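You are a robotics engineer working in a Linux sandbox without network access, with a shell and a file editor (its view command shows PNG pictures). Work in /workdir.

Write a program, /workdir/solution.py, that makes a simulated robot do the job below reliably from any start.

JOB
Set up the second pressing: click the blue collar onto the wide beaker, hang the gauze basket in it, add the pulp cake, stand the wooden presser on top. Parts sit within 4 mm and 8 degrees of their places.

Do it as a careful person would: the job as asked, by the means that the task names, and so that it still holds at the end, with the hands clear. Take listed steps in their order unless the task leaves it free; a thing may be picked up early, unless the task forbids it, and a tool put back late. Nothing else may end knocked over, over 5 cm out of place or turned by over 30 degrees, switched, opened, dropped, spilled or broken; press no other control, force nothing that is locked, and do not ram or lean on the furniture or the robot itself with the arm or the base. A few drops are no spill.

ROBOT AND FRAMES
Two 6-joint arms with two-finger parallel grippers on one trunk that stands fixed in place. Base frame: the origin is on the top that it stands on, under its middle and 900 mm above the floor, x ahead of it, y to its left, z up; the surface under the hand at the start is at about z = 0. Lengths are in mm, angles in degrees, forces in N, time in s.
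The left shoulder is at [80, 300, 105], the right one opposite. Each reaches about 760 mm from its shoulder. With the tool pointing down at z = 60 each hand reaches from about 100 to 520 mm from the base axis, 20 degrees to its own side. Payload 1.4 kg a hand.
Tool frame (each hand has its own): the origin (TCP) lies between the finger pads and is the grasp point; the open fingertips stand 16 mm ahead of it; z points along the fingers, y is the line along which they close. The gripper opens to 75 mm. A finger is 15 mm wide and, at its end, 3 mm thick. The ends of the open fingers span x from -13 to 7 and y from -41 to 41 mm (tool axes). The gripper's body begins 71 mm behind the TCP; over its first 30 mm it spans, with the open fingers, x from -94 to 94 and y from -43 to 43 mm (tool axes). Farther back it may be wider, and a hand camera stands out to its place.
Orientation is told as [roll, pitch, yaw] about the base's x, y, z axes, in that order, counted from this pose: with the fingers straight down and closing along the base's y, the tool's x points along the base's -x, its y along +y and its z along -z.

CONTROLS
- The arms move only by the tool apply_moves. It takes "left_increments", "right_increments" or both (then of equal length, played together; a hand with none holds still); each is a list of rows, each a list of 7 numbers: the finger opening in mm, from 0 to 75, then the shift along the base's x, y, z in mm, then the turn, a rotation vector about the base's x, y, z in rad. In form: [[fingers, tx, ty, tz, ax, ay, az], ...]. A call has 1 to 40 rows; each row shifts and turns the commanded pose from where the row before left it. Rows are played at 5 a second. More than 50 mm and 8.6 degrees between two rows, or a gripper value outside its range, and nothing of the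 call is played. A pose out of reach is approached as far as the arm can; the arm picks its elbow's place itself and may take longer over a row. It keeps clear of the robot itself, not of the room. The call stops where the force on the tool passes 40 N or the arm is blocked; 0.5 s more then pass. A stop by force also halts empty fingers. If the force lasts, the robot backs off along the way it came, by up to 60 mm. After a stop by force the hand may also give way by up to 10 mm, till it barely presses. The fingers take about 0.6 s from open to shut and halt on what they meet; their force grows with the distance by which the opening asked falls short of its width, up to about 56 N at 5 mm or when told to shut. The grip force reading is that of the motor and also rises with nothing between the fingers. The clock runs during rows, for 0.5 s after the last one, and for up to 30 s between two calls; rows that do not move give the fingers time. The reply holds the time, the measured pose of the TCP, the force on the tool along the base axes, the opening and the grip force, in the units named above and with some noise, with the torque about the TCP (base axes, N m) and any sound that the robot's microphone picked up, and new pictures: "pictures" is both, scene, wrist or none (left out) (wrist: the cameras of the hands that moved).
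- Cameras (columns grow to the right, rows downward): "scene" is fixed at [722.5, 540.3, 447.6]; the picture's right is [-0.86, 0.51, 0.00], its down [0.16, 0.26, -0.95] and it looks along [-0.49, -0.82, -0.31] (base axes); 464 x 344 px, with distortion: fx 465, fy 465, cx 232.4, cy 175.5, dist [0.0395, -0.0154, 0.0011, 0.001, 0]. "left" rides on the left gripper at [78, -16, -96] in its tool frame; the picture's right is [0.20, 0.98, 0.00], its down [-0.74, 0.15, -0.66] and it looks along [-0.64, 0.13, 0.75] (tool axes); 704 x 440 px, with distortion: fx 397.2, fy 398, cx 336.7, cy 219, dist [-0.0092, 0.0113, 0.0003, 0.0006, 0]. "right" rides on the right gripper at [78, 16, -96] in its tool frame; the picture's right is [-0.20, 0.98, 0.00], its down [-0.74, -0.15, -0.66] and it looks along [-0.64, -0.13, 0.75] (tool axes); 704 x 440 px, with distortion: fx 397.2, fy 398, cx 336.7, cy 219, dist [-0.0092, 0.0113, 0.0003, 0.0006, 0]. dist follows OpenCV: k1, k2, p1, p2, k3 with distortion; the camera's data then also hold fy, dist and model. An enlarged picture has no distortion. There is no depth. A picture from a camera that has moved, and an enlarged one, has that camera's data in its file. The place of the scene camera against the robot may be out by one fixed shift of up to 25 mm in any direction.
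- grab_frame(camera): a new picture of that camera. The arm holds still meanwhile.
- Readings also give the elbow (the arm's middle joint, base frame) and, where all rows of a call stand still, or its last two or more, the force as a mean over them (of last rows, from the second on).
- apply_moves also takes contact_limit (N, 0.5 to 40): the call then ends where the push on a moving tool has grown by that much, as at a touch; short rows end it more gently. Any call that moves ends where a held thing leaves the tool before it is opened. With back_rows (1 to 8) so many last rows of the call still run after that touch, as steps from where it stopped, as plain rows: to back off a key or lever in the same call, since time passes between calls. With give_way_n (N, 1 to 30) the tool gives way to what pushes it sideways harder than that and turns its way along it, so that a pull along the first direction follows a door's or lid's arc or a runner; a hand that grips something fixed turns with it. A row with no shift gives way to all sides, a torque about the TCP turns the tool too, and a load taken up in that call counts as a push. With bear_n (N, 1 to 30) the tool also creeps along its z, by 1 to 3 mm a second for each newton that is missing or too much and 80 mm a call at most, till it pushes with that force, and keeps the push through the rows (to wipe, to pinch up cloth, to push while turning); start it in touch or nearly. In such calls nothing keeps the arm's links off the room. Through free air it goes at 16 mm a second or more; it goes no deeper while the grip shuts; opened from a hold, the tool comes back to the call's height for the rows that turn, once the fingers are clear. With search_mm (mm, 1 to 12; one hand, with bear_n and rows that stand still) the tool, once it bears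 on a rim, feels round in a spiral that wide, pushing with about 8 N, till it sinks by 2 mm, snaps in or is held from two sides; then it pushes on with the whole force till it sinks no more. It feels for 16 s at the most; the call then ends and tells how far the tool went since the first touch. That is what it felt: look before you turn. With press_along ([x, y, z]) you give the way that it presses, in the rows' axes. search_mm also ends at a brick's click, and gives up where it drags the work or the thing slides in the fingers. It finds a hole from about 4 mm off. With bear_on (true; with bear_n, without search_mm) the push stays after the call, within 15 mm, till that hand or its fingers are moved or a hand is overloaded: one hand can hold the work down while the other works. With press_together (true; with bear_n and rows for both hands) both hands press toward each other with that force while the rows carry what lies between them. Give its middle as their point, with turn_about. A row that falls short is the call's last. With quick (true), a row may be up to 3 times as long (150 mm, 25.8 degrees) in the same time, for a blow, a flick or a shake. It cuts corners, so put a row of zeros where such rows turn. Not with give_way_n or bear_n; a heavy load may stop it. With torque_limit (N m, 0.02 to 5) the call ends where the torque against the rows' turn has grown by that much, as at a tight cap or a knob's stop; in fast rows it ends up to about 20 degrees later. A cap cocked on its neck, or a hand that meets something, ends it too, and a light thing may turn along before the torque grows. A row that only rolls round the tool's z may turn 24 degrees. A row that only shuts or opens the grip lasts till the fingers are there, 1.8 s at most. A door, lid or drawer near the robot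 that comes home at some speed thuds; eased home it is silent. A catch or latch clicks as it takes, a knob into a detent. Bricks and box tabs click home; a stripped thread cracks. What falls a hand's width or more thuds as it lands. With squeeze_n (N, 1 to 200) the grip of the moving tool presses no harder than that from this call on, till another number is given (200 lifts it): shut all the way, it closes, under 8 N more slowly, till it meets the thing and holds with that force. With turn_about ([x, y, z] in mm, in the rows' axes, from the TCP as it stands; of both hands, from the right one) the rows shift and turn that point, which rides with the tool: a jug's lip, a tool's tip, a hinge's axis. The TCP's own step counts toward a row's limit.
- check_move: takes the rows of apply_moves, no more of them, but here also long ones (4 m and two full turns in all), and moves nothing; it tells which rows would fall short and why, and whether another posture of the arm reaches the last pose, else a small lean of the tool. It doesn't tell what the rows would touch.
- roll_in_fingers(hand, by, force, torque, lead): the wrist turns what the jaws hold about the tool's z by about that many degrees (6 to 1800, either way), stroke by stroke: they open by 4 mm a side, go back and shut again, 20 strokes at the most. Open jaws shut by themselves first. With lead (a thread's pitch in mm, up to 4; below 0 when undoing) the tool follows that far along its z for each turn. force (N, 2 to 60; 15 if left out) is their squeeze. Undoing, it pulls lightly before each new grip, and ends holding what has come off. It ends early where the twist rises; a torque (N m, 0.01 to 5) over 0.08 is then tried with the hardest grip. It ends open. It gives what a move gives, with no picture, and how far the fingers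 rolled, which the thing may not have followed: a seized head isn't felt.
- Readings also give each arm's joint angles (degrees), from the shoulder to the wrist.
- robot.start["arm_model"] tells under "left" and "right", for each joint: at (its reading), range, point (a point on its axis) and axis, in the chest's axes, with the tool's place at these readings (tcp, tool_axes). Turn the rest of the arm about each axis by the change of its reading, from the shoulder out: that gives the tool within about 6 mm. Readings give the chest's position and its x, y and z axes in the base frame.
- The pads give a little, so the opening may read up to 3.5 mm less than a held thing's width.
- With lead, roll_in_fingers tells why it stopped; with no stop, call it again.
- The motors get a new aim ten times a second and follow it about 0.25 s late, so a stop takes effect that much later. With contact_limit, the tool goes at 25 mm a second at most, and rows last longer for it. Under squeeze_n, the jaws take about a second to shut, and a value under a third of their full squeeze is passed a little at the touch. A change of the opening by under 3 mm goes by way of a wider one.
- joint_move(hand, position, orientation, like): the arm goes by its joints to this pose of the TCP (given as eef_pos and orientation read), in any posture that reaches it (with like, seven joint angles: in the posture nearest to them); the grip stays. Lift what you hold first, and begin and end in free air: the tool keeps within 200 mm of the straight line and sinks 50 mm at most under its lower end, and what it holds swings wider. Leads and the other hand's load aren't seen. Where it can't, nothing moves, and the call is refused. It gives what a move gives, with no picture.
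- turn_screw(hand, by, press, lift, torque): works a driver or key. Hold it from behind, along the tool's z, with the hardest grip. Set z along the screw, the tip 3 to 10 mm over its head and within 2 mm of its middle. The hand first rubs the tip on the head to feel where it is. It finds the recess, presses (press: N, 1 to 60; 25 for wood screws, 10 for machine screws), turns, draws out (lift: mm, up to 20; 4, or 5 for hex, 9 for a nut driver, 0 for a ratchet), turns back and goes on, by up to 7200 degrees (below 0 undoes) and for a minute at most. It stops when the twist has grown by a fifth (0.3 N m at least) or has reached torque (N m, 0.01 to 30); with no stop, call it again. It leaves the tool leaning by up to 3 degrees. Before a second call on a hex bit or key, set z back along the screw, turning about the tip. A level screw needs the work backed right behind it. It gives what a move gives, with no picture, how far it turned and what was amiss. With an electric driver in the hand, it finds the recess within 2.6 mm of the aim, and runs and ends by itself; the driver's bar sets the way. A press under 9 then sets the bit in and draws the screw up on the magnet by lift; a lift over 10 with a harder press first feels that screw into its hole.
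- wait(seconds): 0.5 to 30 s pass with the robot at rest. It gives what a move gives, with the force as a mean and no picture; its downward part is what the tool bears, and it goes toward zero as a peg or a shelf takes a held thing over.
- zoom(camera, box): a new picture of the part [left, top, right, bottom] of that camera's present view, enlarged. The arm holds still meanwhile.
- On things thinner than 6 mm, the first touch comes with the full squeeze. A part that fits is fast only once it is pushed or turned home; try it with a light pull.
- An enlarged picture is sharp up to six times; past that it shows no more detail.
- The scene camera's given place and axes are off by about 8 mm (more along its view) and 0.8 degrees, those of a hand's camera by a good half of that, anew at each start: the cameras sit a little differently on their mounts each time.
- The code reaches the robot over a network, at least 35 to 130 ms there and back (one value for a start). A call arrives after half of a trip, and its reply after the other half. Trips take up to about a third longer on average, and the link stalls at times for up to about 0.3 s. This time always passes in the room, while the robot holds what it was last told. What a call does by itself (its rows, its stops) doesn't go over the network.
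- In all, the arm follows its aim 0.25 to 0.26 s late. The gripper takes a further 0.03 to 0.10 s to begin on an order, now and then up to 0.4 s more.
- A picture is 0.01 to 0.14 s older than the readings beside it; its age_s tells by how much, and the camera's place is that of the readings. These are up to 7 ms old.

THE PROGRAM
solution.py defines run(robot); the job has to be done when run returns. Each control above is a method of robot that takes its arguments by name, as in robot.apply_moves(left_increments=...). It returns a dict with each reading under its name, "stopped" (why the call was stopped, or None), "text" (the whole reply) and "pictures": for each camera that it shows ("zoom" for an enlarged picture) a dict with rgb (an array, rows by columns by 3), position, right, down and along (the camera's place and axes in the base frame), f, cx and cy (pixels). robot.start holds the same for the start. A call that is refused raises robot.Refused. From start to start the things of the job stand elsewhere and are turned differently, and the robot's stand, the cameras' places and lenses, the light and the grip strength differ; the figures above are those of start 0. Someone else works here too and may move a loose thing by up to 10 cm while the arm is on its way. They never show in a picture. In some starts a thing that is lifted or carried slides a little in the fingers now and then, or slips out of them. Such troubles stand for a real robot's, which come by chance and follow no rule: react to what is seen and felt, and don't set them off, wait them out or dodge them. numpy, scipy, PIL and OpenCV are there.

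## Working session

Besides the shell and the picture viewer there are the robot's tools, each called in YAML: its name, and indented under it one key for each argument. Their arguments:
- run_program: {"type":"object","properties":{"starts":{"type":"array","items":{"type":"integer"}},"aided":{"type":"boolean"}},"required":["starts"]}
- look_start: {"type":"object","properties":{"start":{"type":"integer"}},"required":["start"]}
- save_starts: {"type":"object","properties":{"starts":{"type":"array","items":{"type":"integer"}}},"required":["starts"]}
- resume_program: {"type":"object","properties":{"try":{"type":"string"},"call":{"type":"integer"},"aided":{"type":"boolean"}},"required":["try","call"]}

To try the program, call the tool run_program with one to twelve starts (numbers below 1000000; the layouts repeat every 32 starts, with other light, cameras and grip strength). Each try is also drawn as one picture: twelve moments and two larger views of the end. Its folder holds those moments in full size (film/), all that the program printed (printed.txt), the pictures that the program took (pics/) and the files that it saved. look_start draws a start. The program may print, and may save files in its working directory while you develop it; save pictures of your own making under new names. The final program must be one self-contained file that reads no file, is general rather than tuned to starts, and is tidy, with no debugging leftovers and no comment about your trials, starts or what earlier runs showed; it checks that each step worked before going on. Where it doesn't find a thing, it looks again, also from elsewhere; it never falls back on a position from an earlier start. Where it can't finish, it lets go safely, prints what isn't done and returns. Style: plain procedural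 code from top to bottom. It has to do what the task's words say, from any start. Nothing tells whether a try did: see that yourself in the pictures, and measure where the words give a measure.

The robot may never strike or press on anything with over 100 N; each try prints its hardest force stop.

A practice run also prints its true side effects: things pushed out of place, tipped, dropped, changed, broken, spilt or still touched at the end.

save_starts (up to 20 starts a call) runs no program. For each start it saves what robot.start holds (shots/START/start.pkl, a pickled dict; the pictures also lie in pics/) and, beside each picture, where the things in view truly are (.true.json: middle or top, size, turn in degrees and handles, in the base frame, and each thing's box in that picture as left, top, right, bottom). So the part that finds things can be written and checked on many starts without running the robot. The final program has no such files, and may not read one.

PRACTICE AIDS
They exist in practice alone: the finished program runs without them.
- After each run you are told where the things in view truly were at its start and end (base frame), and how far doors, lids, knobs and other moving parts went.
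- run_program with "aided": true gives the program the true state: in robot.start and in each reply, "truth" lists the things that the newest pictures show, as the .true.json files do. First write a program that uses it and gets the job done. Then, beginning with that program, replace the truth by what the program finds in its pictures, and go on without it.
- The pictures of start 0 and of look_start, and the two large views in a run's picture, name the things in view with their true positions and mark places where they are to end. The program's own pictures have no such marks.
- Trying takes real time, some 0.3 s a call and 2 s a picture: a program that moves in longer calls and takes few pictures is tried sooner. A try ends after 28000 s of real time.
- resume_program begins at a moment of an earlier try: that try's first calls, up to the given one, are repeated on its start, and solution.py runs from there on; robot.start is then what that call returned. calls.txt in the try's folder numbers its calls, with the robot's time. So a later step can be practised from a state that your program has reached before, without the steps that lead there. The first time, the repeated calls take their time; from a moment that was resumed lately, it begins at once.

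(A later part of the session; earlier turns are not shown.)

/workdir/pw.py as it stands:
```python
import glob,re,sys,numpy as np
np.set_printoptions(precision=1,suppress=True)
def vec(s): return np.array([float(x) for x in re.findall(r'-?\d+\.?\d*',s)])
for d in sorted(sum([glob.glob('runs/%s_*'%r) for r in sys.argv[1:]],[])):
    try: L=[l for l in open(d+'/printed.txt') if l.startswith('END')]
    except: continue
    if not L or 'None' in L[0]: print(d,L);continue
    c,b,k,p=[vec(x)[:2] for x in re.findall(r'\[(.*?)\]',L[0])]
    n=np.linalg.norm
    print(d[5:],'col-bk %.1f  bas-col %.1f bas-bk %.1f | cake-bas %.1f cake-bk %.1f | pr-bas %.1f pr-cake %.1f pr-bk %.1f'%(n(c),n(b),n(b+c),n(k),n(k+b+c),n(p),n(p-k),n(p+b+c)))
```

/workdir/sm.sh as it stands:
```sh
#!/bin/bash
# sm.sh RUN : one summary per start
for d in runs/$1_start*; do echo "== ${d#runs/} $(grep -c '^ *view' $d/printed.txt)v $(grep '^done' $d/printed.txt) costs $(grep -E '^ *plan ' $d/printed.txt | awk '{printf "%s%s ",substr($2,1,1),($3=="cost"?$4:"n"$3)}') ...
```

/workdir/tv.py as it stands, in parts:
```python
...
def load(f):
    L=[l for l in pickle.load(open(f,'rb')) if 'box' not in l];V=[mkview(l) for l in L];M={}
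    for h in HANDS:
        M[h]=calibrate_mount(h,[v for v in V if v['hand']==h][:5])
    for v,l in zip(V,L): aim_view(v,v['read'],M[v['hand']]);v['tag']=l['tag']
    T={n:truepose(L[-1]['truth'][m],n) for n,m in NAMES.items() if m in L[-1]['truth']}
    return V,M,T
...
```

run_program:
  starts: [209,212,215,217,219,221,223,198]
  aided: true

```text
start 209: the program ran to its end; ended at 396 s after 231 calls; force stops 0; side effects: none; picture: runs/035_start209/film.png
truly, at the start (base frame, mm): wide steel beaker middle [228.0, 65.0, 40.0], turned -90.0 degrees; gauze basket middle [197.0, -121.0, 30.0], turned -89.0 degrees; pulp cake middle [375.0, -23.0, 15.0], turned -90.0 degrees; wooden presser middle [345.0, 95.0, 39.0], turned -90.0 degrees; blue collar middle [266.0, 249.0, 8.0], turned 32.0 degrees; strainer middle [446.0, 257.0, 76.0], turned -139.0 degrees; coconut pulp middle [511.0, 310.0, 67.0]; steel pot middle [513.0, 311.0, 50.0], turned -90.0 degrees; steel tumbler middle [344.0, -137.0, 53.0], turned -90.0 degrees; kitchen scale tare button middle [545.0, -314.0, 19.0], slid to -0.0 (shut 0.0, open 2.0); mixer cord middle [497.0, -173.0, 18.0]; square bowl middle [341.0, 467.0, 32.0], turned -78.0 degrees; garlic bowl middle [220.0, -280.0, 12.0], turned -90.0 degrees; chilli paste bowl middle [235.0, 447.0, 18.0], turned -90.0 degrees; kitchen scale middle [600.0, -400.0, 9.0], turned 180.0 degrees; square plate middle [296.0, 506.0, 8.0], turned -85.0 degrees
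truly, at the end (base frame, mm): wide steel beaker middle [228.0, 65.0, 40.0], turned -90.0 degrees; gauze basket middle [220.0, 29.0, 75.0], turned -101.0 degrees; wooden presser middle [227.0, 65.0, 114.0], turned -120.0 degrees; blue collar middle [244.0, 36.0, 78.0], turned -62.0 degrees; mixer plug middle [260.0, -523.0, 210.0], turned -180.0 degrees; peeled garlic clove middle [230.0, -281.0, 8.0]; garlic bowl middle [220.0, -280.0, 12.0], turned -90.0 degrees; peeled garlic clove middle [210.0, -278.0, 8.0]; steel tumbler middle [344.0, -137.0, 53.0], turned -90.0 degrees; strainer middle [446.0, 257.0, 76.0], turned -139.0 degrees; chilli paste bowl middle [235.0, 447.0, 18.0], turned -90.0 degrees; square bowl middle [341.0, 467.0, 32.0], turned -78.0 degrees; coconut pulp middle [511.0, 310.0, 67.0]; square plate middle [296.0, 506.0, 8.0], turned -85.0 degrees; steel pot middle [513.0, 311.0, 50.0], turned -90.0 degrees; mixer cord middle [497.0, -173.0, 18.0]
truly, parts that move: kitchen scale tare button slides from 0 (shut) to 2 (open) mm: -0 at the start, -0 to -0 on the way, -0 at the end; mixer speed dial turns from 0 (shut) to 105 (open) degrees: -0 at the start, -0 to -0 on the way, -0 at the end; socket switch turns from -8 (shut) to 8 (open) degrees: 8 at the start, 8 to 8 on the way, 8 at the end; mixer coupler turns from 0 (shut) to 360 (open) degrees: -0 at the start, -0 to -0 on the way, -0 at the end; mixer reset button slides from 0 (shut) to 3 (open) mm: -0 at the start, -0 to -0 on the way, -0 at the end

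start 212: the program ran to its end; ended at 409 s after 253 calls; force stops 0; side effects: none; picture: runs/035_start212/film.png
truly, at the start (base frame, mm): wide steel beaker middle [228.0, 15.0, 40.0], turned -90.0 degrees; gauze basket middle [214.0, -149.0, 30.0], turned -85.0 degrees; pulp cake middle [380.0, -75.0, 15.0], turned -87.0 degrees; wooden presser middle [345.0, 45.0, 39.0], turned -90.0 degrees; blue collar middle [189.0, 190.0, 8.0], turned -91.0 degrees; strainer middle [447.0, 206.0, 76.0], turned -139.0 degrees; coconut pulp middle [511.0, 260.0, 67.0]; steel tumbler middle [344.0, -187.0, 53.0], turned -90.0 degrees; steel pot middle [513.0, 261.0, 50.0], turned -90.0 degrees; mixer cord middle [497.0, -223.0, 18.0]; square bowl middle [341.0, 417.0, 32.0], turned -78.0 degrees; kitchen scale tare button middle [545.0, -364.0, 19.0], slid to -0.0 (shut 0.0, open 2.0); garlic bowl middle [220.0, -330.0, 12.0], turned -90.0 degrees; square plate middle [296.0, 456.0, 8.0], turned -85.0 degrees; steel saucer middle [380.0, -75.0, 4.0], turned -87.0 degrees; kitchen scale middle [600.0, -450.0, 9.0], turned 180.0 degrees
truly, at the end (base frame, mm): wide steel beaker middle [228.0, 15.0, 40.0], turned -90.0 degrees; gauze basket middle [221.0, -19.0, 75.0], turned -101.0 degrees; pulp cake middle [228.0, 16.0, 62.0], turned -42.0 degrees; wooden presser middle [226.0, 17.0, 114.0], turned -135.0 degrees; blue collar middle [214.0, 45.0, 78.0], turned 116.0 degrees; peeled garlic clove middle [230.0, -331.0, 8.0]; garlic bowl middle [220.0, -330.0, 12.0], turned -90.0 degrees; peeled garlic clove middle [210.0, -328.0, 8.0]; steel tumbler middle [344.0, -187.0, 53.0], turned -90.0 degrees; mixer plug middle [260.0, -573.0, 210.0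], turned -180.0 degrees; socket switch middle [182.0, -580.0, 209.0], turned to 8.0 degrees (shut -8.0, open 8.0); square bowl middle [341.0, 417.0, 32.0], turned -78.0 degrees; strainer middle [447.0, 206.0, 76.0], turned -139.0 degrees; square plate middle [296.0, 456.0, 8.0], turned -85.0 degrees; coconut pulp middle [511.0, 260.0, 67.0]; mixer cord middle [497.0, -223.0, 18.0]
truly, parts that move: kitchen scale tare button slides from 0 (shut) to 2 (open) mm: -0 at the start, -0 to -0 on the way, -0 at the end; socket switch turns from -8 (shut) to 8 (open) degrees: 8 at the start, 8 to 8 on the way, 8 at the end; mixer speed dial turns from 0 (shut) to 105 (open) degrees: -0 at the start, -0 to -0 on the way, -0 at the end; mixer reset button slides from 0 (shut) to 3 (open) mm: -0 at the start, -0 to -0 on the way, -0 at the end

start 215: the program ran to its end; ended at 347 s after 211 calls; force stops 0; side effects: none; picture: runs/035_start215/film.png
truly, at the start (base frame, mm): wide steel beaker middle [228.0, -85.0, 40.0], turned -90.0 degrees; gauze basket middle [190.0, -255.0, 30.0], turned -71.0 degrees; pulp cake middle [371.0, -170.0, 15.0], turned -100.0 degrees; wooden presser middle [345.0, -55.0, 39.0], turned -90.0 degrees; blue collar middle [210.0, 127.0, 8.0], turned -8.0 degrees; steel tumbler middle [344.0, -287.0, 53.0], turned -90.0 degrees; square bowl middle [341.0, 317.0, 32.0], turned -78.0 degrees; mixer cord middle [497.0, -323.0, 18.0]; square plate middle [296.0, 356.0, 8.0], turned -85.0 degrees; steel saucer middle [371.0, -170.0, 4.0], turned -100.0 degrees; strainer middle [447.0, 106.0, 76.0], turned -139.0 degrees; coconut pulp middle [511.0, 160.0, 67.0]; steel pot middle [513.0, 161.0, 50.0], turned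 -90.0 degrees; mixer speed dial middle [524.0, -156.0, 89.0], turned to -0.0 degrees (shut 0.0, open 105.0); chilli paste bowl middle [235.0, 297.0, 18.0], turned -90.0 degrees; teaspoon middle [500.0, 465.0, 7.0], turned -6.0 degrees
truly, at the end (base frame, mm): wide steel beaker middle [228.0, -85.0, 40.0], turned -90.0 degrees; gauze basket middle [209.0, -116.0, 75.0], turned -121.0 degrees; wooden presser middle [228.0, -85.0, 114.0], turned -151.0 degrees; blue collar middle [223.0, -53.0, 78.0], turned 98.0 degrees; steel tumbler middle [344.0, -287.0, 53.0], turned -90.0 degrees; chilli paste bowl middle [235.0, 297.0, 18.0], turned -90.0 degrees; square bowl middle [341.0, 317.0, 32.0], turned -78.0 degrees; square plate middle [296.0, 356.0, 8.0], turned -85.0 degrees; peeled garlic clove middle [230.0, -431.0, 8.0]; garlic bowl middle [220.0, -430.0, 12.0], turned -90.0 degrees; peeled garlic clove middle [210.0, -428.0, 8.0]; steel saucer middle [371.0, -170.0, 4.0], turned -100.0 degrees; strainer middle [447.0, 106.0, 76.0], turned -139.0 degrees; mixer cord middle [497.0, -323.0, 18.0]; mixer speed dial middle [524.0, -156.0, 89.0], turned to -0.0 degrees (shut 0.0, open 105.0); coconut pulp middle [511.0, 160.0, 67.0]
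truly, parts that move: mixer speed dial turns from 0 (shut) to 105 (open) degrees: -0 at the start, -0 to -0 on the way, -0 at the end; kitchen scale tare button slides from 0 (shut) to 2 (open) mm: -0 at the start, -0 to -0 on the way, -0 at the end; mixer reset button slides from 0 (shut) to 3 (open) mm: -0 at the start, -0 to -0 on the way, -0 at the end

start 217: the program ran to its end; ended at 420 s after 250 calls; force stops 0; side effects: none; picture: runs/035_start217/film.png
truly, at the start (base frame, mm): wide steel beaker middle [228.0, 15.0, 40.0], turned -90.0 degrees; gauze basket middle [217.0, -168.0, 30.0], turned 110.0 degrees; pulp cake middle [392.0, -59.0, 15.0], turned -97.0 degrees; wooden presser middle [345.0, 45.0, 39.0], turned -90.0 degrees; blue collar middle [219.0, 193.0, 8.0], turned 1.0 degrees; strainer middle [447.0, 206.0, 76.0], turned -139.0 degrees; coconut pulp middle [511.0, 260.0, 67.0]; steel tumbler middle [344.0, -187.0, 53.0], turned -90.0 degrees; steel pot middle [513.0, 261.0, 50.0], turned -90.0 degrees; square bowl middle [341.0, 417.0, 32.0], turned -78.0 degrees; mixer cord middle [497.0, -223.0, 18.0]; kitchen scale tare button middle [545.0, -364.0, 19.0], slid to -0.0 (shut 0.0, open 2.0); square plate middle [296.0, 456.0, 8.0], turned -85.0 degrees; steel saucer middle [392.0, -59.0, 4.0], turned -97.0 degrees; mixer speed dial middle [524.0, -56.0, 89.0], turned to -0.0 degrees (shut 0.0, open 105.0); kitchen scale middle [600.0, -450.0, 9.0], turned 180.0 degrees
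truly, at the end (base frame, mm): wide steel beaker middle [228.0, 15.0, 40.0], turned -90.0 degrees; gauze basket middle [216.0, 48.0, 75.0], turned 109.0 degrees; pulp cake middle [227.0, 13.0, 62.0], turned -150.0 degrees; wooden presser middle [230.0, 13.0, 114.0], turned -134.0 degrees; blue collar middle [201.0, -3.0, 78.0], turned -147.0 degrees; peeled garlic clove middle [230.0, -331.0, 8.0]; garlic bowl middle [220.0, -330.0, 12.0], turned -90.0 degrees; peeled garlic clove middle [210.0, -328.0, 8.0]; steel tumbler middle [344.0, -187.0, 53.0], turned -90.0 degrees; square bowl middle [341.0, 417.0, 32.0], turned -78.0 degrees; strainer middle [447.0, 206.0, 76.0], turned -139.0 degrees; coconut pulp middle [511.0, 260.0, 67.0]; steel pot middle [513.0, 261.0, 50.0], turned -90.0 degrees; mixer cord middle [497.0, -223.0, 18.0]; steel saucer middle [392.0, -59.0, 4.0], turned -97.0 degrees; kitchen scale tare button middle [545.0, -364.0, 19.0], slid to -0.0 (shut 0.0, open 2.0)
truly, parts that move: kitchen scale tare button slides from 0 (shut) to 2 (open) mm: -0 at the start, -0 to -0 on the way, -0 at the end; mixer speed dial turns from 0 (shut) to 105 (open) degrees: -0 at the start, -0 to -0 on the way, -0 at the end; mixer coupler turns from 0 (shut) to 360 (open) degrees: -0 at the start, -0 to -0 on the way, -0 at the end; mixer reset button slides from 0 (shut) to 3 (open) mm: -0 at the start, -0 to -0 on the way, -0 at the end

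start 219: the program ran to its end; ended at 465 s after 297 calls; force stops 0; side effects: none; picture: runs/035_start219/film.png
truly, at the start (base frame, mm): wide steel beaker middle [228.0, 15.0, 40.0], turned -90.0 degrees; gauze basket middle [217.0, -175.0, 30.0], turned -98.0 degrees; pulp cake middle [388.0, -56.0, 15.0], turned -92.0 degrees; wooden presser middle [345.0, 45.0, 39.0], turned -90.0 degrees; blue collar middle [264.0, 213.0, 8.0], turned -90.0 degrees; strainer middle [447.0, 206.0, 76.0], turned -140.0 degrees; coconut pulp middle [512.0, 259.0, 67.0]; steel tumbler middle [344.0, -187.0, 53.0], turned -90.0 degrees; steel pot middle [513.0, 261.0, 50.0], turned -90.0 degrees; mixer cord middle [497.0, -223.0, 18.0]; square bowl middle [341.0, 417.0, 32.0], turned -78.0 degrees; kitchen scale tare button middle [545.0, -364.0, 19.0], slid to -0.0 (shut 0.0, open 2.0); peeled garlic clove middle [230.0, -331.0, 8.0]; garlic bowl middle [220.0, -330.0, 12.0], turned -90.0 degrees; chilli paste bowl middle [235.0, 397.0, 18.0], turned -90.0 degrees; square plate middle [296.0, 456.0, 8.0], turned -85.0 degrees
truly, at the end (base frame, mm): wide steel beaker middle [228.0, 15.0, 40.0], turned -90.0 degrees; gauze basket middle [242.0, -18.0, 75.0], turned -66.0 degrees; pulp cake middle [227.0, 13.0, 62.0], turned -128.0 degrees; wooden presser middle [228.0, 15.0, 114.0], turned -134.0 degrees; blue collar middle [206.0, -9.0, 78.0], turned -132.0 degrees; chilli paste bowl middle [235.0, 397.0, 18.0], turned -90.0 degrees; peeled garlic clove middle [230.0, -331.0, 8.0]; garlic bowl middle [220.0, -330.0, 12.0], turned -90.0 degrees; steel tumbler middle [344.0, -187.0, 53.0], turned -90.0 degrees; peeled garlic clove middle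 [210.0, -328.0, 8.0]; square bowl middle [341.0, 417.0, 32.0], turned -78.0 degrees; mixer plug middle [260.0, -573.0, 210.0], turned -180.0 degrees; strainer middle [447.0, 206.0, 76.0], turned -140.0 degrees; socket switch middle [182.0, -580.0, 209.0], turned to 8.0 degrees (shut -8.0, open 8.0); square plate middle [296.0, 456.0, 8.0], turned -85.0 degrees; coconut pulp middle [512.0, 259.0, 67.0]
truly, parts that move: kitchen scale tare button slides from 0 (shut) to 2 (open) mm: -0 at the start, -0 to -0 on the way, -0 at the end; mixer speed dial turns from 0 (shut) to 105 (open) degrees: -0 at the start, -0 to -0 on the way, -0 at the end; top right counter unit drawer slides from 0 (shut) to 475 (open) mm: 0 at the start, 0 to 0 on the way, 0 at the end; mixer reset button slides from 0 (shut) to 3 (open) mm: -0 at the start, -0 to -0 on the way, -0 at the end; socket switch turns from -8 (shut) to 8 (open) degrees: 8 at the start, 8 to 8 on the way, 8 at the end

start 221: the program ran to its end; ended at 337 s after 199 calls; force stops 0; side effects: none; picture: runs/035_start221/film.png
truly, at the start (base frame, mm): wide steel beaker middle [153.0, -55.0, 40.0], turned 102.0 degrees; gauze basket middle [222.0, -249.0, 30.0], turned -98.0 degrees; pulp cake middle [373.0, -160.0, 15.0], turned -89.0 degrees; wooden presser middle [345.0, -55.0, 39.0], turned -90.0 degrees; blue collar middle [166.0, 120.0, 8.0], turned -171.0 degrees; steel tumbler middle [344.0, -287.0, 53.0], turned -90.0 degrees; square bowl middle [341.0, 317.0, 32.0], turned -78.0 degrees; mixer cord middle [497.0, -323.0, 18.0]; square plate middle [296.0, 356.0, 8.0], turned -85.0 degrees; strainer middle [447.0, 106.0, 76.0], turned -139.0 degrees; coconut pulp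 middle [511.0, 160.0, 67.0]; steel saucer middle [373.0, -160.0, 4.0], turned -89.0 degrees; mixer speed dial middle [524.0, -156.0, 89.0], turned to -0.0 degrees (shut 0.0, open 105.0); steel pot middle [513.0, 161.0, 50.0], turned -90.0 degrees; chilli paste bowl middle [235.0, 297.0, 18.0], turned -90.0 degrees; teaspoon middle [500.0, 465.0, 7.0], turned -6.0 degrees
truly, at the end (base frame, mm): wide steel beaker middle [153.0, -55.0, 40.0], turned 102.0 degrees; gauze basket middle [146.0, -90.0, 75.0], turned -98.0 degrees; pulp cake middle [152.0, -54.0, 62.0], turned -29.0 degrees; wooden presser middle [151.0, -54.0, 114.0], turned -120.0 degrees; blue collar middle [128.0, -76.0, 78.0], turned -139.0 degrees; steel tumbler middle [344.0, -287.0, 53.0], turned -90.0 degrees; chilli paste bowl middle [235.0, 297.0, 18.0], turned -90.0 degrees; square bowl middle [341.0, 317.0, 32.0], turned -78.0 degrees; square plate middle [296.0, 356.0, 8.0], turned -85.0 degrees; peeled garlic clove middle [230.0, -431.0, 8.0]; garlic bowl middle [220.0, -430.0, 12.0], turned -90.0 degrees; peeled garlic clove middle [210.0, -428.0, 8.0]; steel saucer middle [373.0, -160.0, 4.0], turned -89.0 degrees; strainer middle [447.0, 106.0, 76.0], turned -139.0 degrees; mixer cord middle [497.0, -323.0, 18.0]; mixer speed dial middle [524.0, -156.0, 89.0], turned to -0.0 degrees (shut 0.0, open 105.0)
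truly, parts that move: mixer speed dial turns from 0 (shut) to 105 (open) degrees: -0 at the start, -0 to -0 on the way, -0 at the end; mixer reset button slides from 0 (shut) to 3 (open) mm: -0 at the start, -0 to -0 on the way, -0 at the end; top right counter unit drawer slides from 0 (shut) to 475 (open) mm: 0 at the start, 0 to 0 on the way, 0 at the end; socket switch turns from -8 (shut) to 8 (open) degrees: 8 at the start, 8 to 8 on the way, 8 at the end

start 223: the program ran to its end; ended at 426 s after 263 calls; force stops 0; side effects: none; picture: runs/035_start223/film.png
truly, at the start (base frame, mm): wide steel beaker middle [228.0, -185.0, 40.0], turned -90.0 degrees; gauze basket middle [212.0, -371.0, 30.0], turned -101.0 degrees; pulp cake middle [393.0, -274.0, 15.0], turned -99.0 degrees; wooden presser middle [345.0, -155.0, 39.0], turned -90.0 degrees; blue collar middle [175.0, 35.0, 8.0], turned 5.0 degrees; steel saucer middle [393.0, -274.0, 4.0], turned -99.0 degrees; square bowl middle [341.0, 217.0, 32.0], turned -78.0 degrees; steel tumbler middle [344.0, -387.0, 53.0], turned -90.0 degrees; mixer speed dial middle [524.0, -256.0, 89.0], turned to -0.0 degrees (shut 0.0, open 105.0); square plate middle [296.0, 256.0, 8.0], turned -85.0 degrees; teaspoon middle [500.0, 365.0, 7.0], turned -6.0 degrees; mixer cord middle [497.0, -423.0, 18.0]; chilli paste bowl middle [235.0, 197.0, 18.0], turned -90.0 degrees; mixer grinder middle [628.0, -302.0, 100.0], turned -132.0 degrees; mixer coupler middle [628.0, -302.0, 184.0], turned to -0.0 degrees (shut 0.0, open 360.0); coconut pulp middle [511.0, 60.0, 67.0]
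truly, at the end (base frame, mm): wide steel beaker middle [228.0, -185.0, 40.0], turned -90.0 degrees; gauze basket middle [203.0, -213.0, 75.0], turned -131.0 degrees; pulp cake middle [227.0, -186.0, 62.0], turned -83.0 degrees; wooden presser middle [226.0, -186.0, 114.0], turned -164.0 degrees; blue collar middle [242.0, -155.0, 78.0], turned 65.0 degrees; steel tumbler middle [344.0, -387.0, 53.0], turned -90.0 degrees; square bowl middle [341.0, 217.0, 32.0], turned -78.0 degrees; chilli paste bowl middle [235.0, 197.0, 18.0], turned -90.0 degrees; square plate middle [296.0, 256.0, 8.0], turned -85.0 degrees; steel saucer middle [393.0, -274.0, 4.0], turned -99.0 degrees; mixer speed dial middle [524.0, -256.0, 89.0], turned to -0.0 degrees (shut 0.0, open 105.0); peeled garlic clove middle [210.0, -528.0, 8.0]; garlic bowl middle [220.0, -530.0, 12.0], turned -90.0 degrees; mixer cord middle [497.0, -423.0, 18.0]; teaspoon middle [500.0, 365.0, 7.0], turned -6.0 degrees; mixer coupler middle [628.0, -302.0, 184.0], turned to -0.0 degrees (shut 0.0, open 360.0)
truly, parts that move: mixer speed dial turns from 0 (shut) to 105 (open) degrees: -0 at the start, -0 to -0 on the way, -0 at the end; mixer coupler turns from 0 (shut) to 360 (open) degrees: -0 at the start, -0 to -0 on the way, -0 at the end; kitchen scale tare button slides from 0 (shut) to 2 (open) mm: -0 at the start, -0 to -0 on the way, -0 at the end; mixer reset button slides from 0 (shut) to 3 (open) mm: -0 at the start, -0 to -0 on the way, -0 at the end

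start 198: the program ran to its end; ended at 383 s after 238 calls; force stops 0; side effects: none; picture: runs/035_start198/film.png
truly, at the start (base frame, mm): wide steel beaker middle [228.0, 15.0, 40.0], turned -90.0 degrees; gauze basket middle [207.0, -183.0, 30.0], turned -85.0 degrees; pulp cake middle [353.0, -82.0, 15.0], turned -95.0 degrees; wooden presser middle [345.0, 45.0, 39.0], turned -90.0 degrees; blue collar middle [269.0, 209.0, 8.0], turned 79.0 degrees; strainer middle [447.0, 206.0, 76.0], turned -139.0 degrees; coconut pulp middle [511.0, 259.0, 67.0]; steel tumbler middle [344.0, -187.0, 53.0], turned -90.0 degrees; steel pot middle [513.0, 261.0, 50.0], turned -90.0 degrees; mixer cord middle [497.0, -223.0, 18.0]; square bowl middle [341.0, 417.0, 32.0], turned -78.0 degrees; kitchen scale tare button middle [545.0, -364.0, 19.0], slid to -0.0 (shut 0.0, open 2.0); garlic bowl middle [220.0, -330.0, 12.0], turned -90.0 degrees; chilli paste bowl middle [235.0, 397.0, 18.0], turned -90.0 degrees; square plate middle [296.0, 456.0, 8.0], turned -85.0 degrees; steel saucer middle [353.0, -82.0, 4.0], turned -95.0 degrees
truly, at the end (base frame, mm): wide steel beaker middle [228.0, 15.0, 40.0], turned -90.0 degrees; gauze basket middle [206.0, -12.0, 75.0], turned -132.0 degrees; wooden presser middle [230.0, 16.0, 114.0], turned -105.0 degrees; blue collar middle [228.0, 48.0, 78.0], turned 90.0 degrees; peeled garlic clove middle [230.0, -331.0, 8.0]; garlic bowl middle [220.0, -330.0, 12.0], turned -90.0 degrees; peeled garlic clove middle [210.0, -328.0, 8.0]; steel tumbler middle [344.0, -187.0, 53.0], turned -90.0 degrees; chilli paste bowl middle [235.0, 397.0, 18.0], turned -90.0 degrees; mixer plug middle [260.0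, -573.0, 210.0], turned -180.0 degrees; square bowl middle [341.0, 417.0, 32.0], turned -78.0 degrees; strainer middle [447.0, 206.0, 76.0], turned -139.0 degrees; square plate middle [296.0, 456.0, 8.0], turned -85.0 degrees; coconut pulp middle [511.0, 259.0, 67.0]; steel pot middle [513.0, 261.0, 50.0], turned -90.0 degrees; steel saucer middle [353.0, -82.0, 4.0], turned -95.0 degrees
truly, parts that move: kitchen scale tare button slides from 0 (shut) to 2 (open) mm: -0 at the start, -0 to -0 on the way, -0 at the end; mixer reset button slides from 0 (shut) to 3 (open) mm: -0 at the start, -0 to -0 on the way, -0 at the end; socket switch turns from -8 (shut) to 8 (open) degrees: 8 at the start, 8 to 8 on the way, 8 at the end; mixer speed dial turns from 0 (shut) to 105 (open) degrees: -0 at the start, -0 to -0 on the way, -0 at the end
```

```bash
cd /workdir && cat > bump.py <<'E'
"""things other than the job's parts that moved between views"""
import pickle,glob,sys,numpy as np
JOB={'blue collar','gauze basket','pulp cake','wooden presser','peeled garlic clove'}
for d in sorted(sum([glob.glob('runs/%s_*'%r) for r in sys.argv[1:]],[])):
    try: V=pickle.load(open(d+'/views.pkl','rb'))
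    except: continue
    last={}
    for v in V:
        for n,t in v['truth'].items():
            if n in JOB or 'centre' not in t: continue
            c=np.array(t['centre'])
            if n in last and np.linalg.norm(c-last[n])>2.5: print(d[5:],'view',v['id'],n,last[n],c)
            last[n]=c
E
./sm.sh 035; python3 pw.py 035; python3 bump.py 028 029 030 034 035
```

```text
== 035_start198 29v done 714 cpu 58 MB 351 costs l25.2 r3.3 r13.3 r15.3 l4.7 
END collar [0. 0.5 0. ] t0; basket [1.8 -1.1 0. ] t0; cake [0.2 -2.4 0. ] t0; presser [0.2 1.6 0. ] t0;
== 035_start209 29v done 720 cpu 60 MB 355 costs l19.5 l9.2 r3.7 r15.8 l16.8 
Trying the collar again: the collar isn't under the hand.
END collar [0.7 -0.3 0. ] t0; basket [-2. -0.8 0. ] t0; cake [-0.8 0.2 0. ] t0; presser [0.2 1.2 0. ] t0;
== 035_start212 33v done 732 cpu 57 MB 358 costs l18.6 r2.0 r7.1 r15.1 r5.1 
END collar [0.2 0.8 0. ] t0; basket [-0.5 0.1 0. ] t0; cake [0.2 0.2 0. ] t0; presser [-1.8 1.2 0. ] t0;
== 035_start215 25v done 643 cpu 56 MB 354 costs l8.9 r18.2 r7.5 r11.7 
END collar [-0.5 -0.2 0. ] t0; basket [-0.2 -0.4 0. ] t0; cake [0.7 -0.4 0. ] t0; presser [0.7 0.6 0. ] t0;
== 035_start217 28v done 726 cpu 56 MB 350 costs l15.3 r9.9 r9.1 ln1.07 r14.6 
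END collar [0.3 -0.3 0. ] t0; basket [-0.7 -0.3 0. ] t0; cake [-0.6 -1.4 0. ] t0; presser [2.4 -1.4 0. ] t0;
== 035_start219 34v done 801 cpu 61 MB 366 costs l8.5 l7.6 r3.2 r10.5 ln1.33 ln1.28 r14.6 
Trying the collar again: stopped in row 7 (left hand): the held thing left the tool.
END collar [-0.3 0.2 0. ] t0; basket [-0.2 -0.7 0. ] t0; cake [-0.6 -1.4 0. ] t0; presser [0.4 0.6 0. ] t0;
== 035_start221 25v done 628 cpu 55 MB 354 costs l3.7 r2.7 r2.6 r12.2 
END collar [-0.5 0.3 0. ] t0; basket [-1.6 -0.2 0. ] t0; cake [1.1 0.8 0. ] t0; presser [0.1 0.8 0. ] t0;
== 035_start223 33v done 802 cpu 64 MB 366 costs r10.1 r7.6 r13.8 r5.0 rn3.16 r10.9 
Trying the collar again: the collar isn't under the hand.
END collar [0.3 0.5 0. ] t0; basket [-2. -1.8 0. ] t0; cake [0.7 0.2 0. ] t0; presser [-0.3 0.2 0. ] t0;
035_start198 col-bk 0.5  bas-col 2.1 bas-bk 1.9 | cake-bas 2.4 cake-bk 3.6 | pr-bas 1.6 pr-cake 4.0 pr-bk 2.2
035_start209 col-bk 0.8  bas-col 2.2 bas-bk 1.7 | cake-bas 0.8 cake-bk 2.3 | pr-bas 1.2 pr-cake 1.4 pr-bk 1.1
035_start212 col-bk 0.8  bas-col 0.5 bas-bk 0.9 | cake-bas 0.3 cake-bk 1.1 | pr-bas 2.2 pr-cake 2.2 pr-bk 3.0
035_start215 col-bk 0.5  bas-col 0.4 bas-bk 0.9 | cake-bas 0.8 cake-bk 1.0 | pr-bas 0.9 pr-cake 1.0 pr-bk 0.0
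035_start217 col-bk 0.4  bas-col 0.8 bas-bk 0.7 | cake-bas 1.5 cake-bk 2.2 | pr-bas 2.8 pr-cake 3.0 pr-bk 2.8
035_start219 col-bk 0.4  bas-col 0.7 bas-bk 0.7 | cake-bas 1.5 cake-bk 2.2 | pr-bas 0.7 pr-cake 2.2 pr-bk 0.1
035_start221 col-bk 0.6  bas-col 1.6 bas-bk 2.1 | cake-bas 1.4 cake-bk 1.3 | pr-bas 0.8 pr-cake 1.0 pr-bk 2.2
035_start223 col-bk 0.6  bas-col 2.7 bas-bk 2.1 | cake-bas 0.7 cake-bk 1.5 | pr-bas 0.4 pr-cake 1.0 pr-bk 2.3
034_start198 view 27 garlic bowl [ 220. -330.   12.] [ 210. -337.   12.]
034_start218 view 18 square bowl [291. 517.  32.] [288. 531.  32.]
```

```bash
cd /workdir && for d in runs/034_* runs/035_*; do echo "== ${d#runs/}"; grep -E "SEAT (cake|presser)|LOWER (cake|presser)|> nudge" $d/printed.txt | sed 's/  */ /g; s/\[ /[/g' | awk '{if($1=="SEAT"){printf "%s ", $0; print ""} else print}' | sed -E 's/ (-?0\. -?0\. ?)\]/]/; s/ t [0-9]+$//' | cut -c1-90; done | head -120
```

```text
== 034_start193
 LOWER cake True rel [-1.3 -0.8 35. ] est [-0.1 -0.1 37.5]
 SEAT cake [1. 5.7 -0.] true [0.2 4.8 0. ] 0 
 SEAT cake [0.2 4.5 -0.9] true [0.2 4.8 0. ] 0 
 > nudge
 SEAT cake [1.2 -1.2 0.] true [0.2 -1.2 0. ] 0 
 LOWER presser True rel [-1.3 -0.8 0. ] est [-0.6 1. 3.3]
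 SEAT presser [0.1 -0.2 2.6 1.6 0.7] true [-0.3 -0.8 0. ] 0 
== 034_start197
 LOWER cake True rel [-1.3 0.1 31. ] est [-1.2 -0. 35. ]
 SEAT cake [0.6 -0.1 0.] true [-0.3 0.1 0. ] 0 
 LOWER presser True rel [-1.3 1.1 0. ] est [0.1 1.5 3.2]
 SEAT presser [-2.7 -0.5 4.3 1.4 -0.3] true [-1.3 0.1 0. ] 0 
 SEAT presser [-1.6 0.2 3.6 5.5 -2. ] true [-1.3 0.1 0. ] 0 
== 034_start198
== 034_start199
 LOWER cake True rel [0.4 0.6 27. ] est [-0.1 0.4 29.4]
 SEAT cake [0.3 1.9 0.] true [1.4 0.6 0. ] 0 
 SEAT cake [-0.7 0.2 0.] true [1.4 0.6 0. ] 0 
 LOWER presser True rel [-0.2 0.7 0. ] est [0.8 0.3 2.4]
 SEAT presser [-0.6 -0.6 2.4 1.1 1.3] true [-0.2 -0.3 0. ] 0 
== 034_start200
 LOWER cake True rel [1. 1.8 24. ] est [0.9 0.8 28.9]
 SEAT cake [3.3 2.8 0.] true [2. 1.8 0. ] 0 
 SEAT cake [2.1 1. -0.] true [2. 1.8 0. ] 0 
 > nudge
 SEAT cake [0.6 -2. 0.] true [-1. -2.2 0. ] 0 
 SEAT cake [-0.5 -0.2 -1.] true [-1. -2.2 0. ] 0 
 LOWER presser True rel [-0. 0.8 0. ] est [1. 1. 3.1]
 SEAT presser [-0.6 -0.4 2.4 1.4 0.4] true [-0. -0.2 0. ] 0 
== 034_start202
 LOWER cake True rel [0. 2.1 28. ] est [-0.7 1. 32.9]
 SEAT cake [-2.7 -0.5 -0.7] true [-4. -0.9 0. ] 0 
 SEAT cake [-4.5 -2.6 -0.9] true [-4. -0.9 0. ] 0 
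 > nudge
 SEAT cake [2. -1.8 0.7] true [2. -0.9 0. ] 0 
 SEAT cake [0.8 -0.7 0.] true [2. -0.9 0. ] 0 
 LOWER presser True rel [0. 1.1 0. ] est [-0.3 1.3 3.1]
 SEAT presser [0.2 0.3 2.9 0.7 -0.3] true [1. 0.1 0. ] 0 
== 034_start206
 LOWER cake True rel [0.7 0.9 32. ] est [0.2 0.6 34.4]
 SEAT cake [1.1 0.9 0.7] true [0.7 0.9 0. ] 0 
 LOWER presser True rel [-0.3 0.9 -1. ] est [-0.5 1.4 3.3]
 SEAT presser [0.2 0.6 1.8 1.5 0.4] true [0.7 -0.1 0. ] 0 
== 034_start218
 LOWER cake True rel [1. -0.8 36. ] est [1.3 -0.7 38. ]
 SEAT cake [-0.1 -1.6 0.7] true [0. -0.8 0. ] 0 
 SEAT cake [-0.8 -1.8 -0.5] true [0. -0.8 0. ] 0 
 LOWER presser True rel [-2. -0.8 0. ] est [-1.6 -1.3 3. ]
 SEAT presser [-1.4 0.3 2.3 -0.1 0.3] true [-2. 0.2 0. ] 0 
== 035_start198
 LOWER cake True rel [0.2 -1.4 30. ] est [-0.1 0.1 32.2]
 SEAT cake [1. -0.6 -0.] true [0.2 -2.4 0. ] 0 
 LOWER presser True rel [2.2 -0.4 -1. ] est [1.9 0.1 3.1]
 SEAT presser [5.4 3.1 -5. 2.1 0.7] true [0.2 -0.4 0. ] 0 
 SEAT presser [0.1 -0.4 2.5 0.9 -1.1] true [0.2 -0.4 0. ] 0 
 LOWER presser True rel [1.2 0.6 0. ] est [0.3 0.1 3.6]
 SEAT presser [0.3 0.9 2.9 -0. 0.2] true [0.2 1.6 0. ] 0 
== 035_start209
 LOWER cake True rel [-0.8 -0.8 38. ] est [-0.4 -1.2 40.7]
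 SEAT cake [0.3 0.9 -0.7] true [-0.8 0.2 0. ] 0 
 LOWER presser True rel [-0.8 0.2 0. ] est [0.7 -0.1 2.9]
 SEAT presser [-0.7 0.6 3.6 1.1 0.5] true [0.2 1.2 0. ] 0 
== 035_start212
 LOWER cake True rel [0.2 0.2 34. ] est [0.9 -0.5 36.9]
 SEAT cake [1.5 0.3 -0.4] true [0.2 0.2 0. ] 0 
 SEAT cake [0.7 0.4 -1.] true [0.2 0.2 0. ] 0 
 LOWER presser True rel [-0.8 1.2 0. ] est [0.4 0.8 3.3]
 SEAT presser [5.1 6.7 -5.8 1.3 1. ] true [-0.8 0.2 0. ] 0 
 SEAT presser [0.1 0.6 2.9 -0.1 0.1] true [-0.8 0.2 0. ] 0 
 LOWER presser True rel [-1.8 1.2 0. ] est [-0.9 1.4 3.9]
 SEAT presser [-1. 0.9 3. 0.4 -0.2] true [-1.8 1.2 0. ] 0 
== 035_start215
 LOWER cake True rel [-0.8 0.9 28. ] est [-0.2 -0.3 30.8]
 SEAT cake [1.4 0.6 0.] true [0.7 -0.4 0. ] 0 
 SEAT cake [0. -0.6 0.5] true [0.7 -0.4 0. ] 0 
 LOWER presser True rel [-0.3 0.6 0. ] est [-0. 0.5 3.7]
 SEAT presser [0.6 1. 3.1 0. -0.6] true [0.7 0.6 0. ] 0 
== 035_start217
 LOWER cake True rel [-0.6 0.6 35. ] est [-0.1 0.5 37.1]
 SEAT cake [2.2 6. -0.7] true [0.4 5.6 0. ] 0 
 SEAT cake [1. 6.3 -0.] true [0.4 5.6 0. ] 0 
 > nudge
 SEAT cake [0.5 -1.4 0.] true [-1.6 -1.4 0. ] 0 
 LOWER presser True rel [1.4 -0.4 0. ] est [1.5 0.3 4.1]
 SEAT presser [1.3 -0.2 2.3 0.8 -0.5] true [2.4 -1.4 0. ] 0 
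== 035_start219
 LOWER cake True rel [0.4 -1.4 24. ] est [0.8 -1.2 27.5]
 SEAT cake [0.7 -5.2 -0.7] true [1.4 -7.4 0. ] 0 
 SEAT cake [0.3 -6.9 0.] true [1.4 -7.4 0. ] 0 
 > nudge
 SEAT cake [3.5 -2. 0.] true [2.4 -2.4 0. ] 0 
 SEAT cake [1.8 -0.6 0.] true [2.4 -2.4 0. ] 0 
 > nudge
 SEAT cake [0.9 -1.8 -0.7] true [-1.6 -1.4 0. ] 0 
 LOWER presser True rel [-0.6 0.6 0. ] est [0.3 1.1 2.8]
 SEAT presser [-1.1 0.6 2.9 2.1 0.6] true [0.4 0.6 0. ] 0 
== 035_start221
 LOWER cake True rel [-1.6 0.9 28. ] est [0.3 0.9 30.8]
 SEAT cake [1. 1.5 0.] true [1.1 0.8 0. ] 0 
 SEAT cake [-0.1 -0.4 0.8] true [1.1 0.8 0. ] 0 
 LOWER presser True rel [0.1 0.8 0. ] est [0.4 1. 2.3]
 SEAT presser [-0.4 1.5 2.8 0.6 -0.1] true [0.1 0.8 0. ] 0 
== 035_start223
 LOWER cake True rel [0.2 -0.4 29. ] est [-0.2 -0.1 31.4]
 SEAT cake [-2.1 -3.9 0.7] true [-1.8 -3.4 0. ] 0 
 SEAT cake [-2.2 -3.6 0.] true [-1.8 -3.4 0. ] 0 
 > nudge
 SEAT cake [-0.5 -2.1 -1.1] true [0.2 -0.4 0. ] 0 
 SEAT cake [-0.9 -0. -1.2] true [0.2 -0.4 0. ] 0 
 LOWER presser True rel [-0.3 -0.8 0. ] est [1.3 2. 2.1]
 SEAT presser [-1. -0.8 3. 0.5 -0.1] true [-0.3 0.2 0. ] 0 
```

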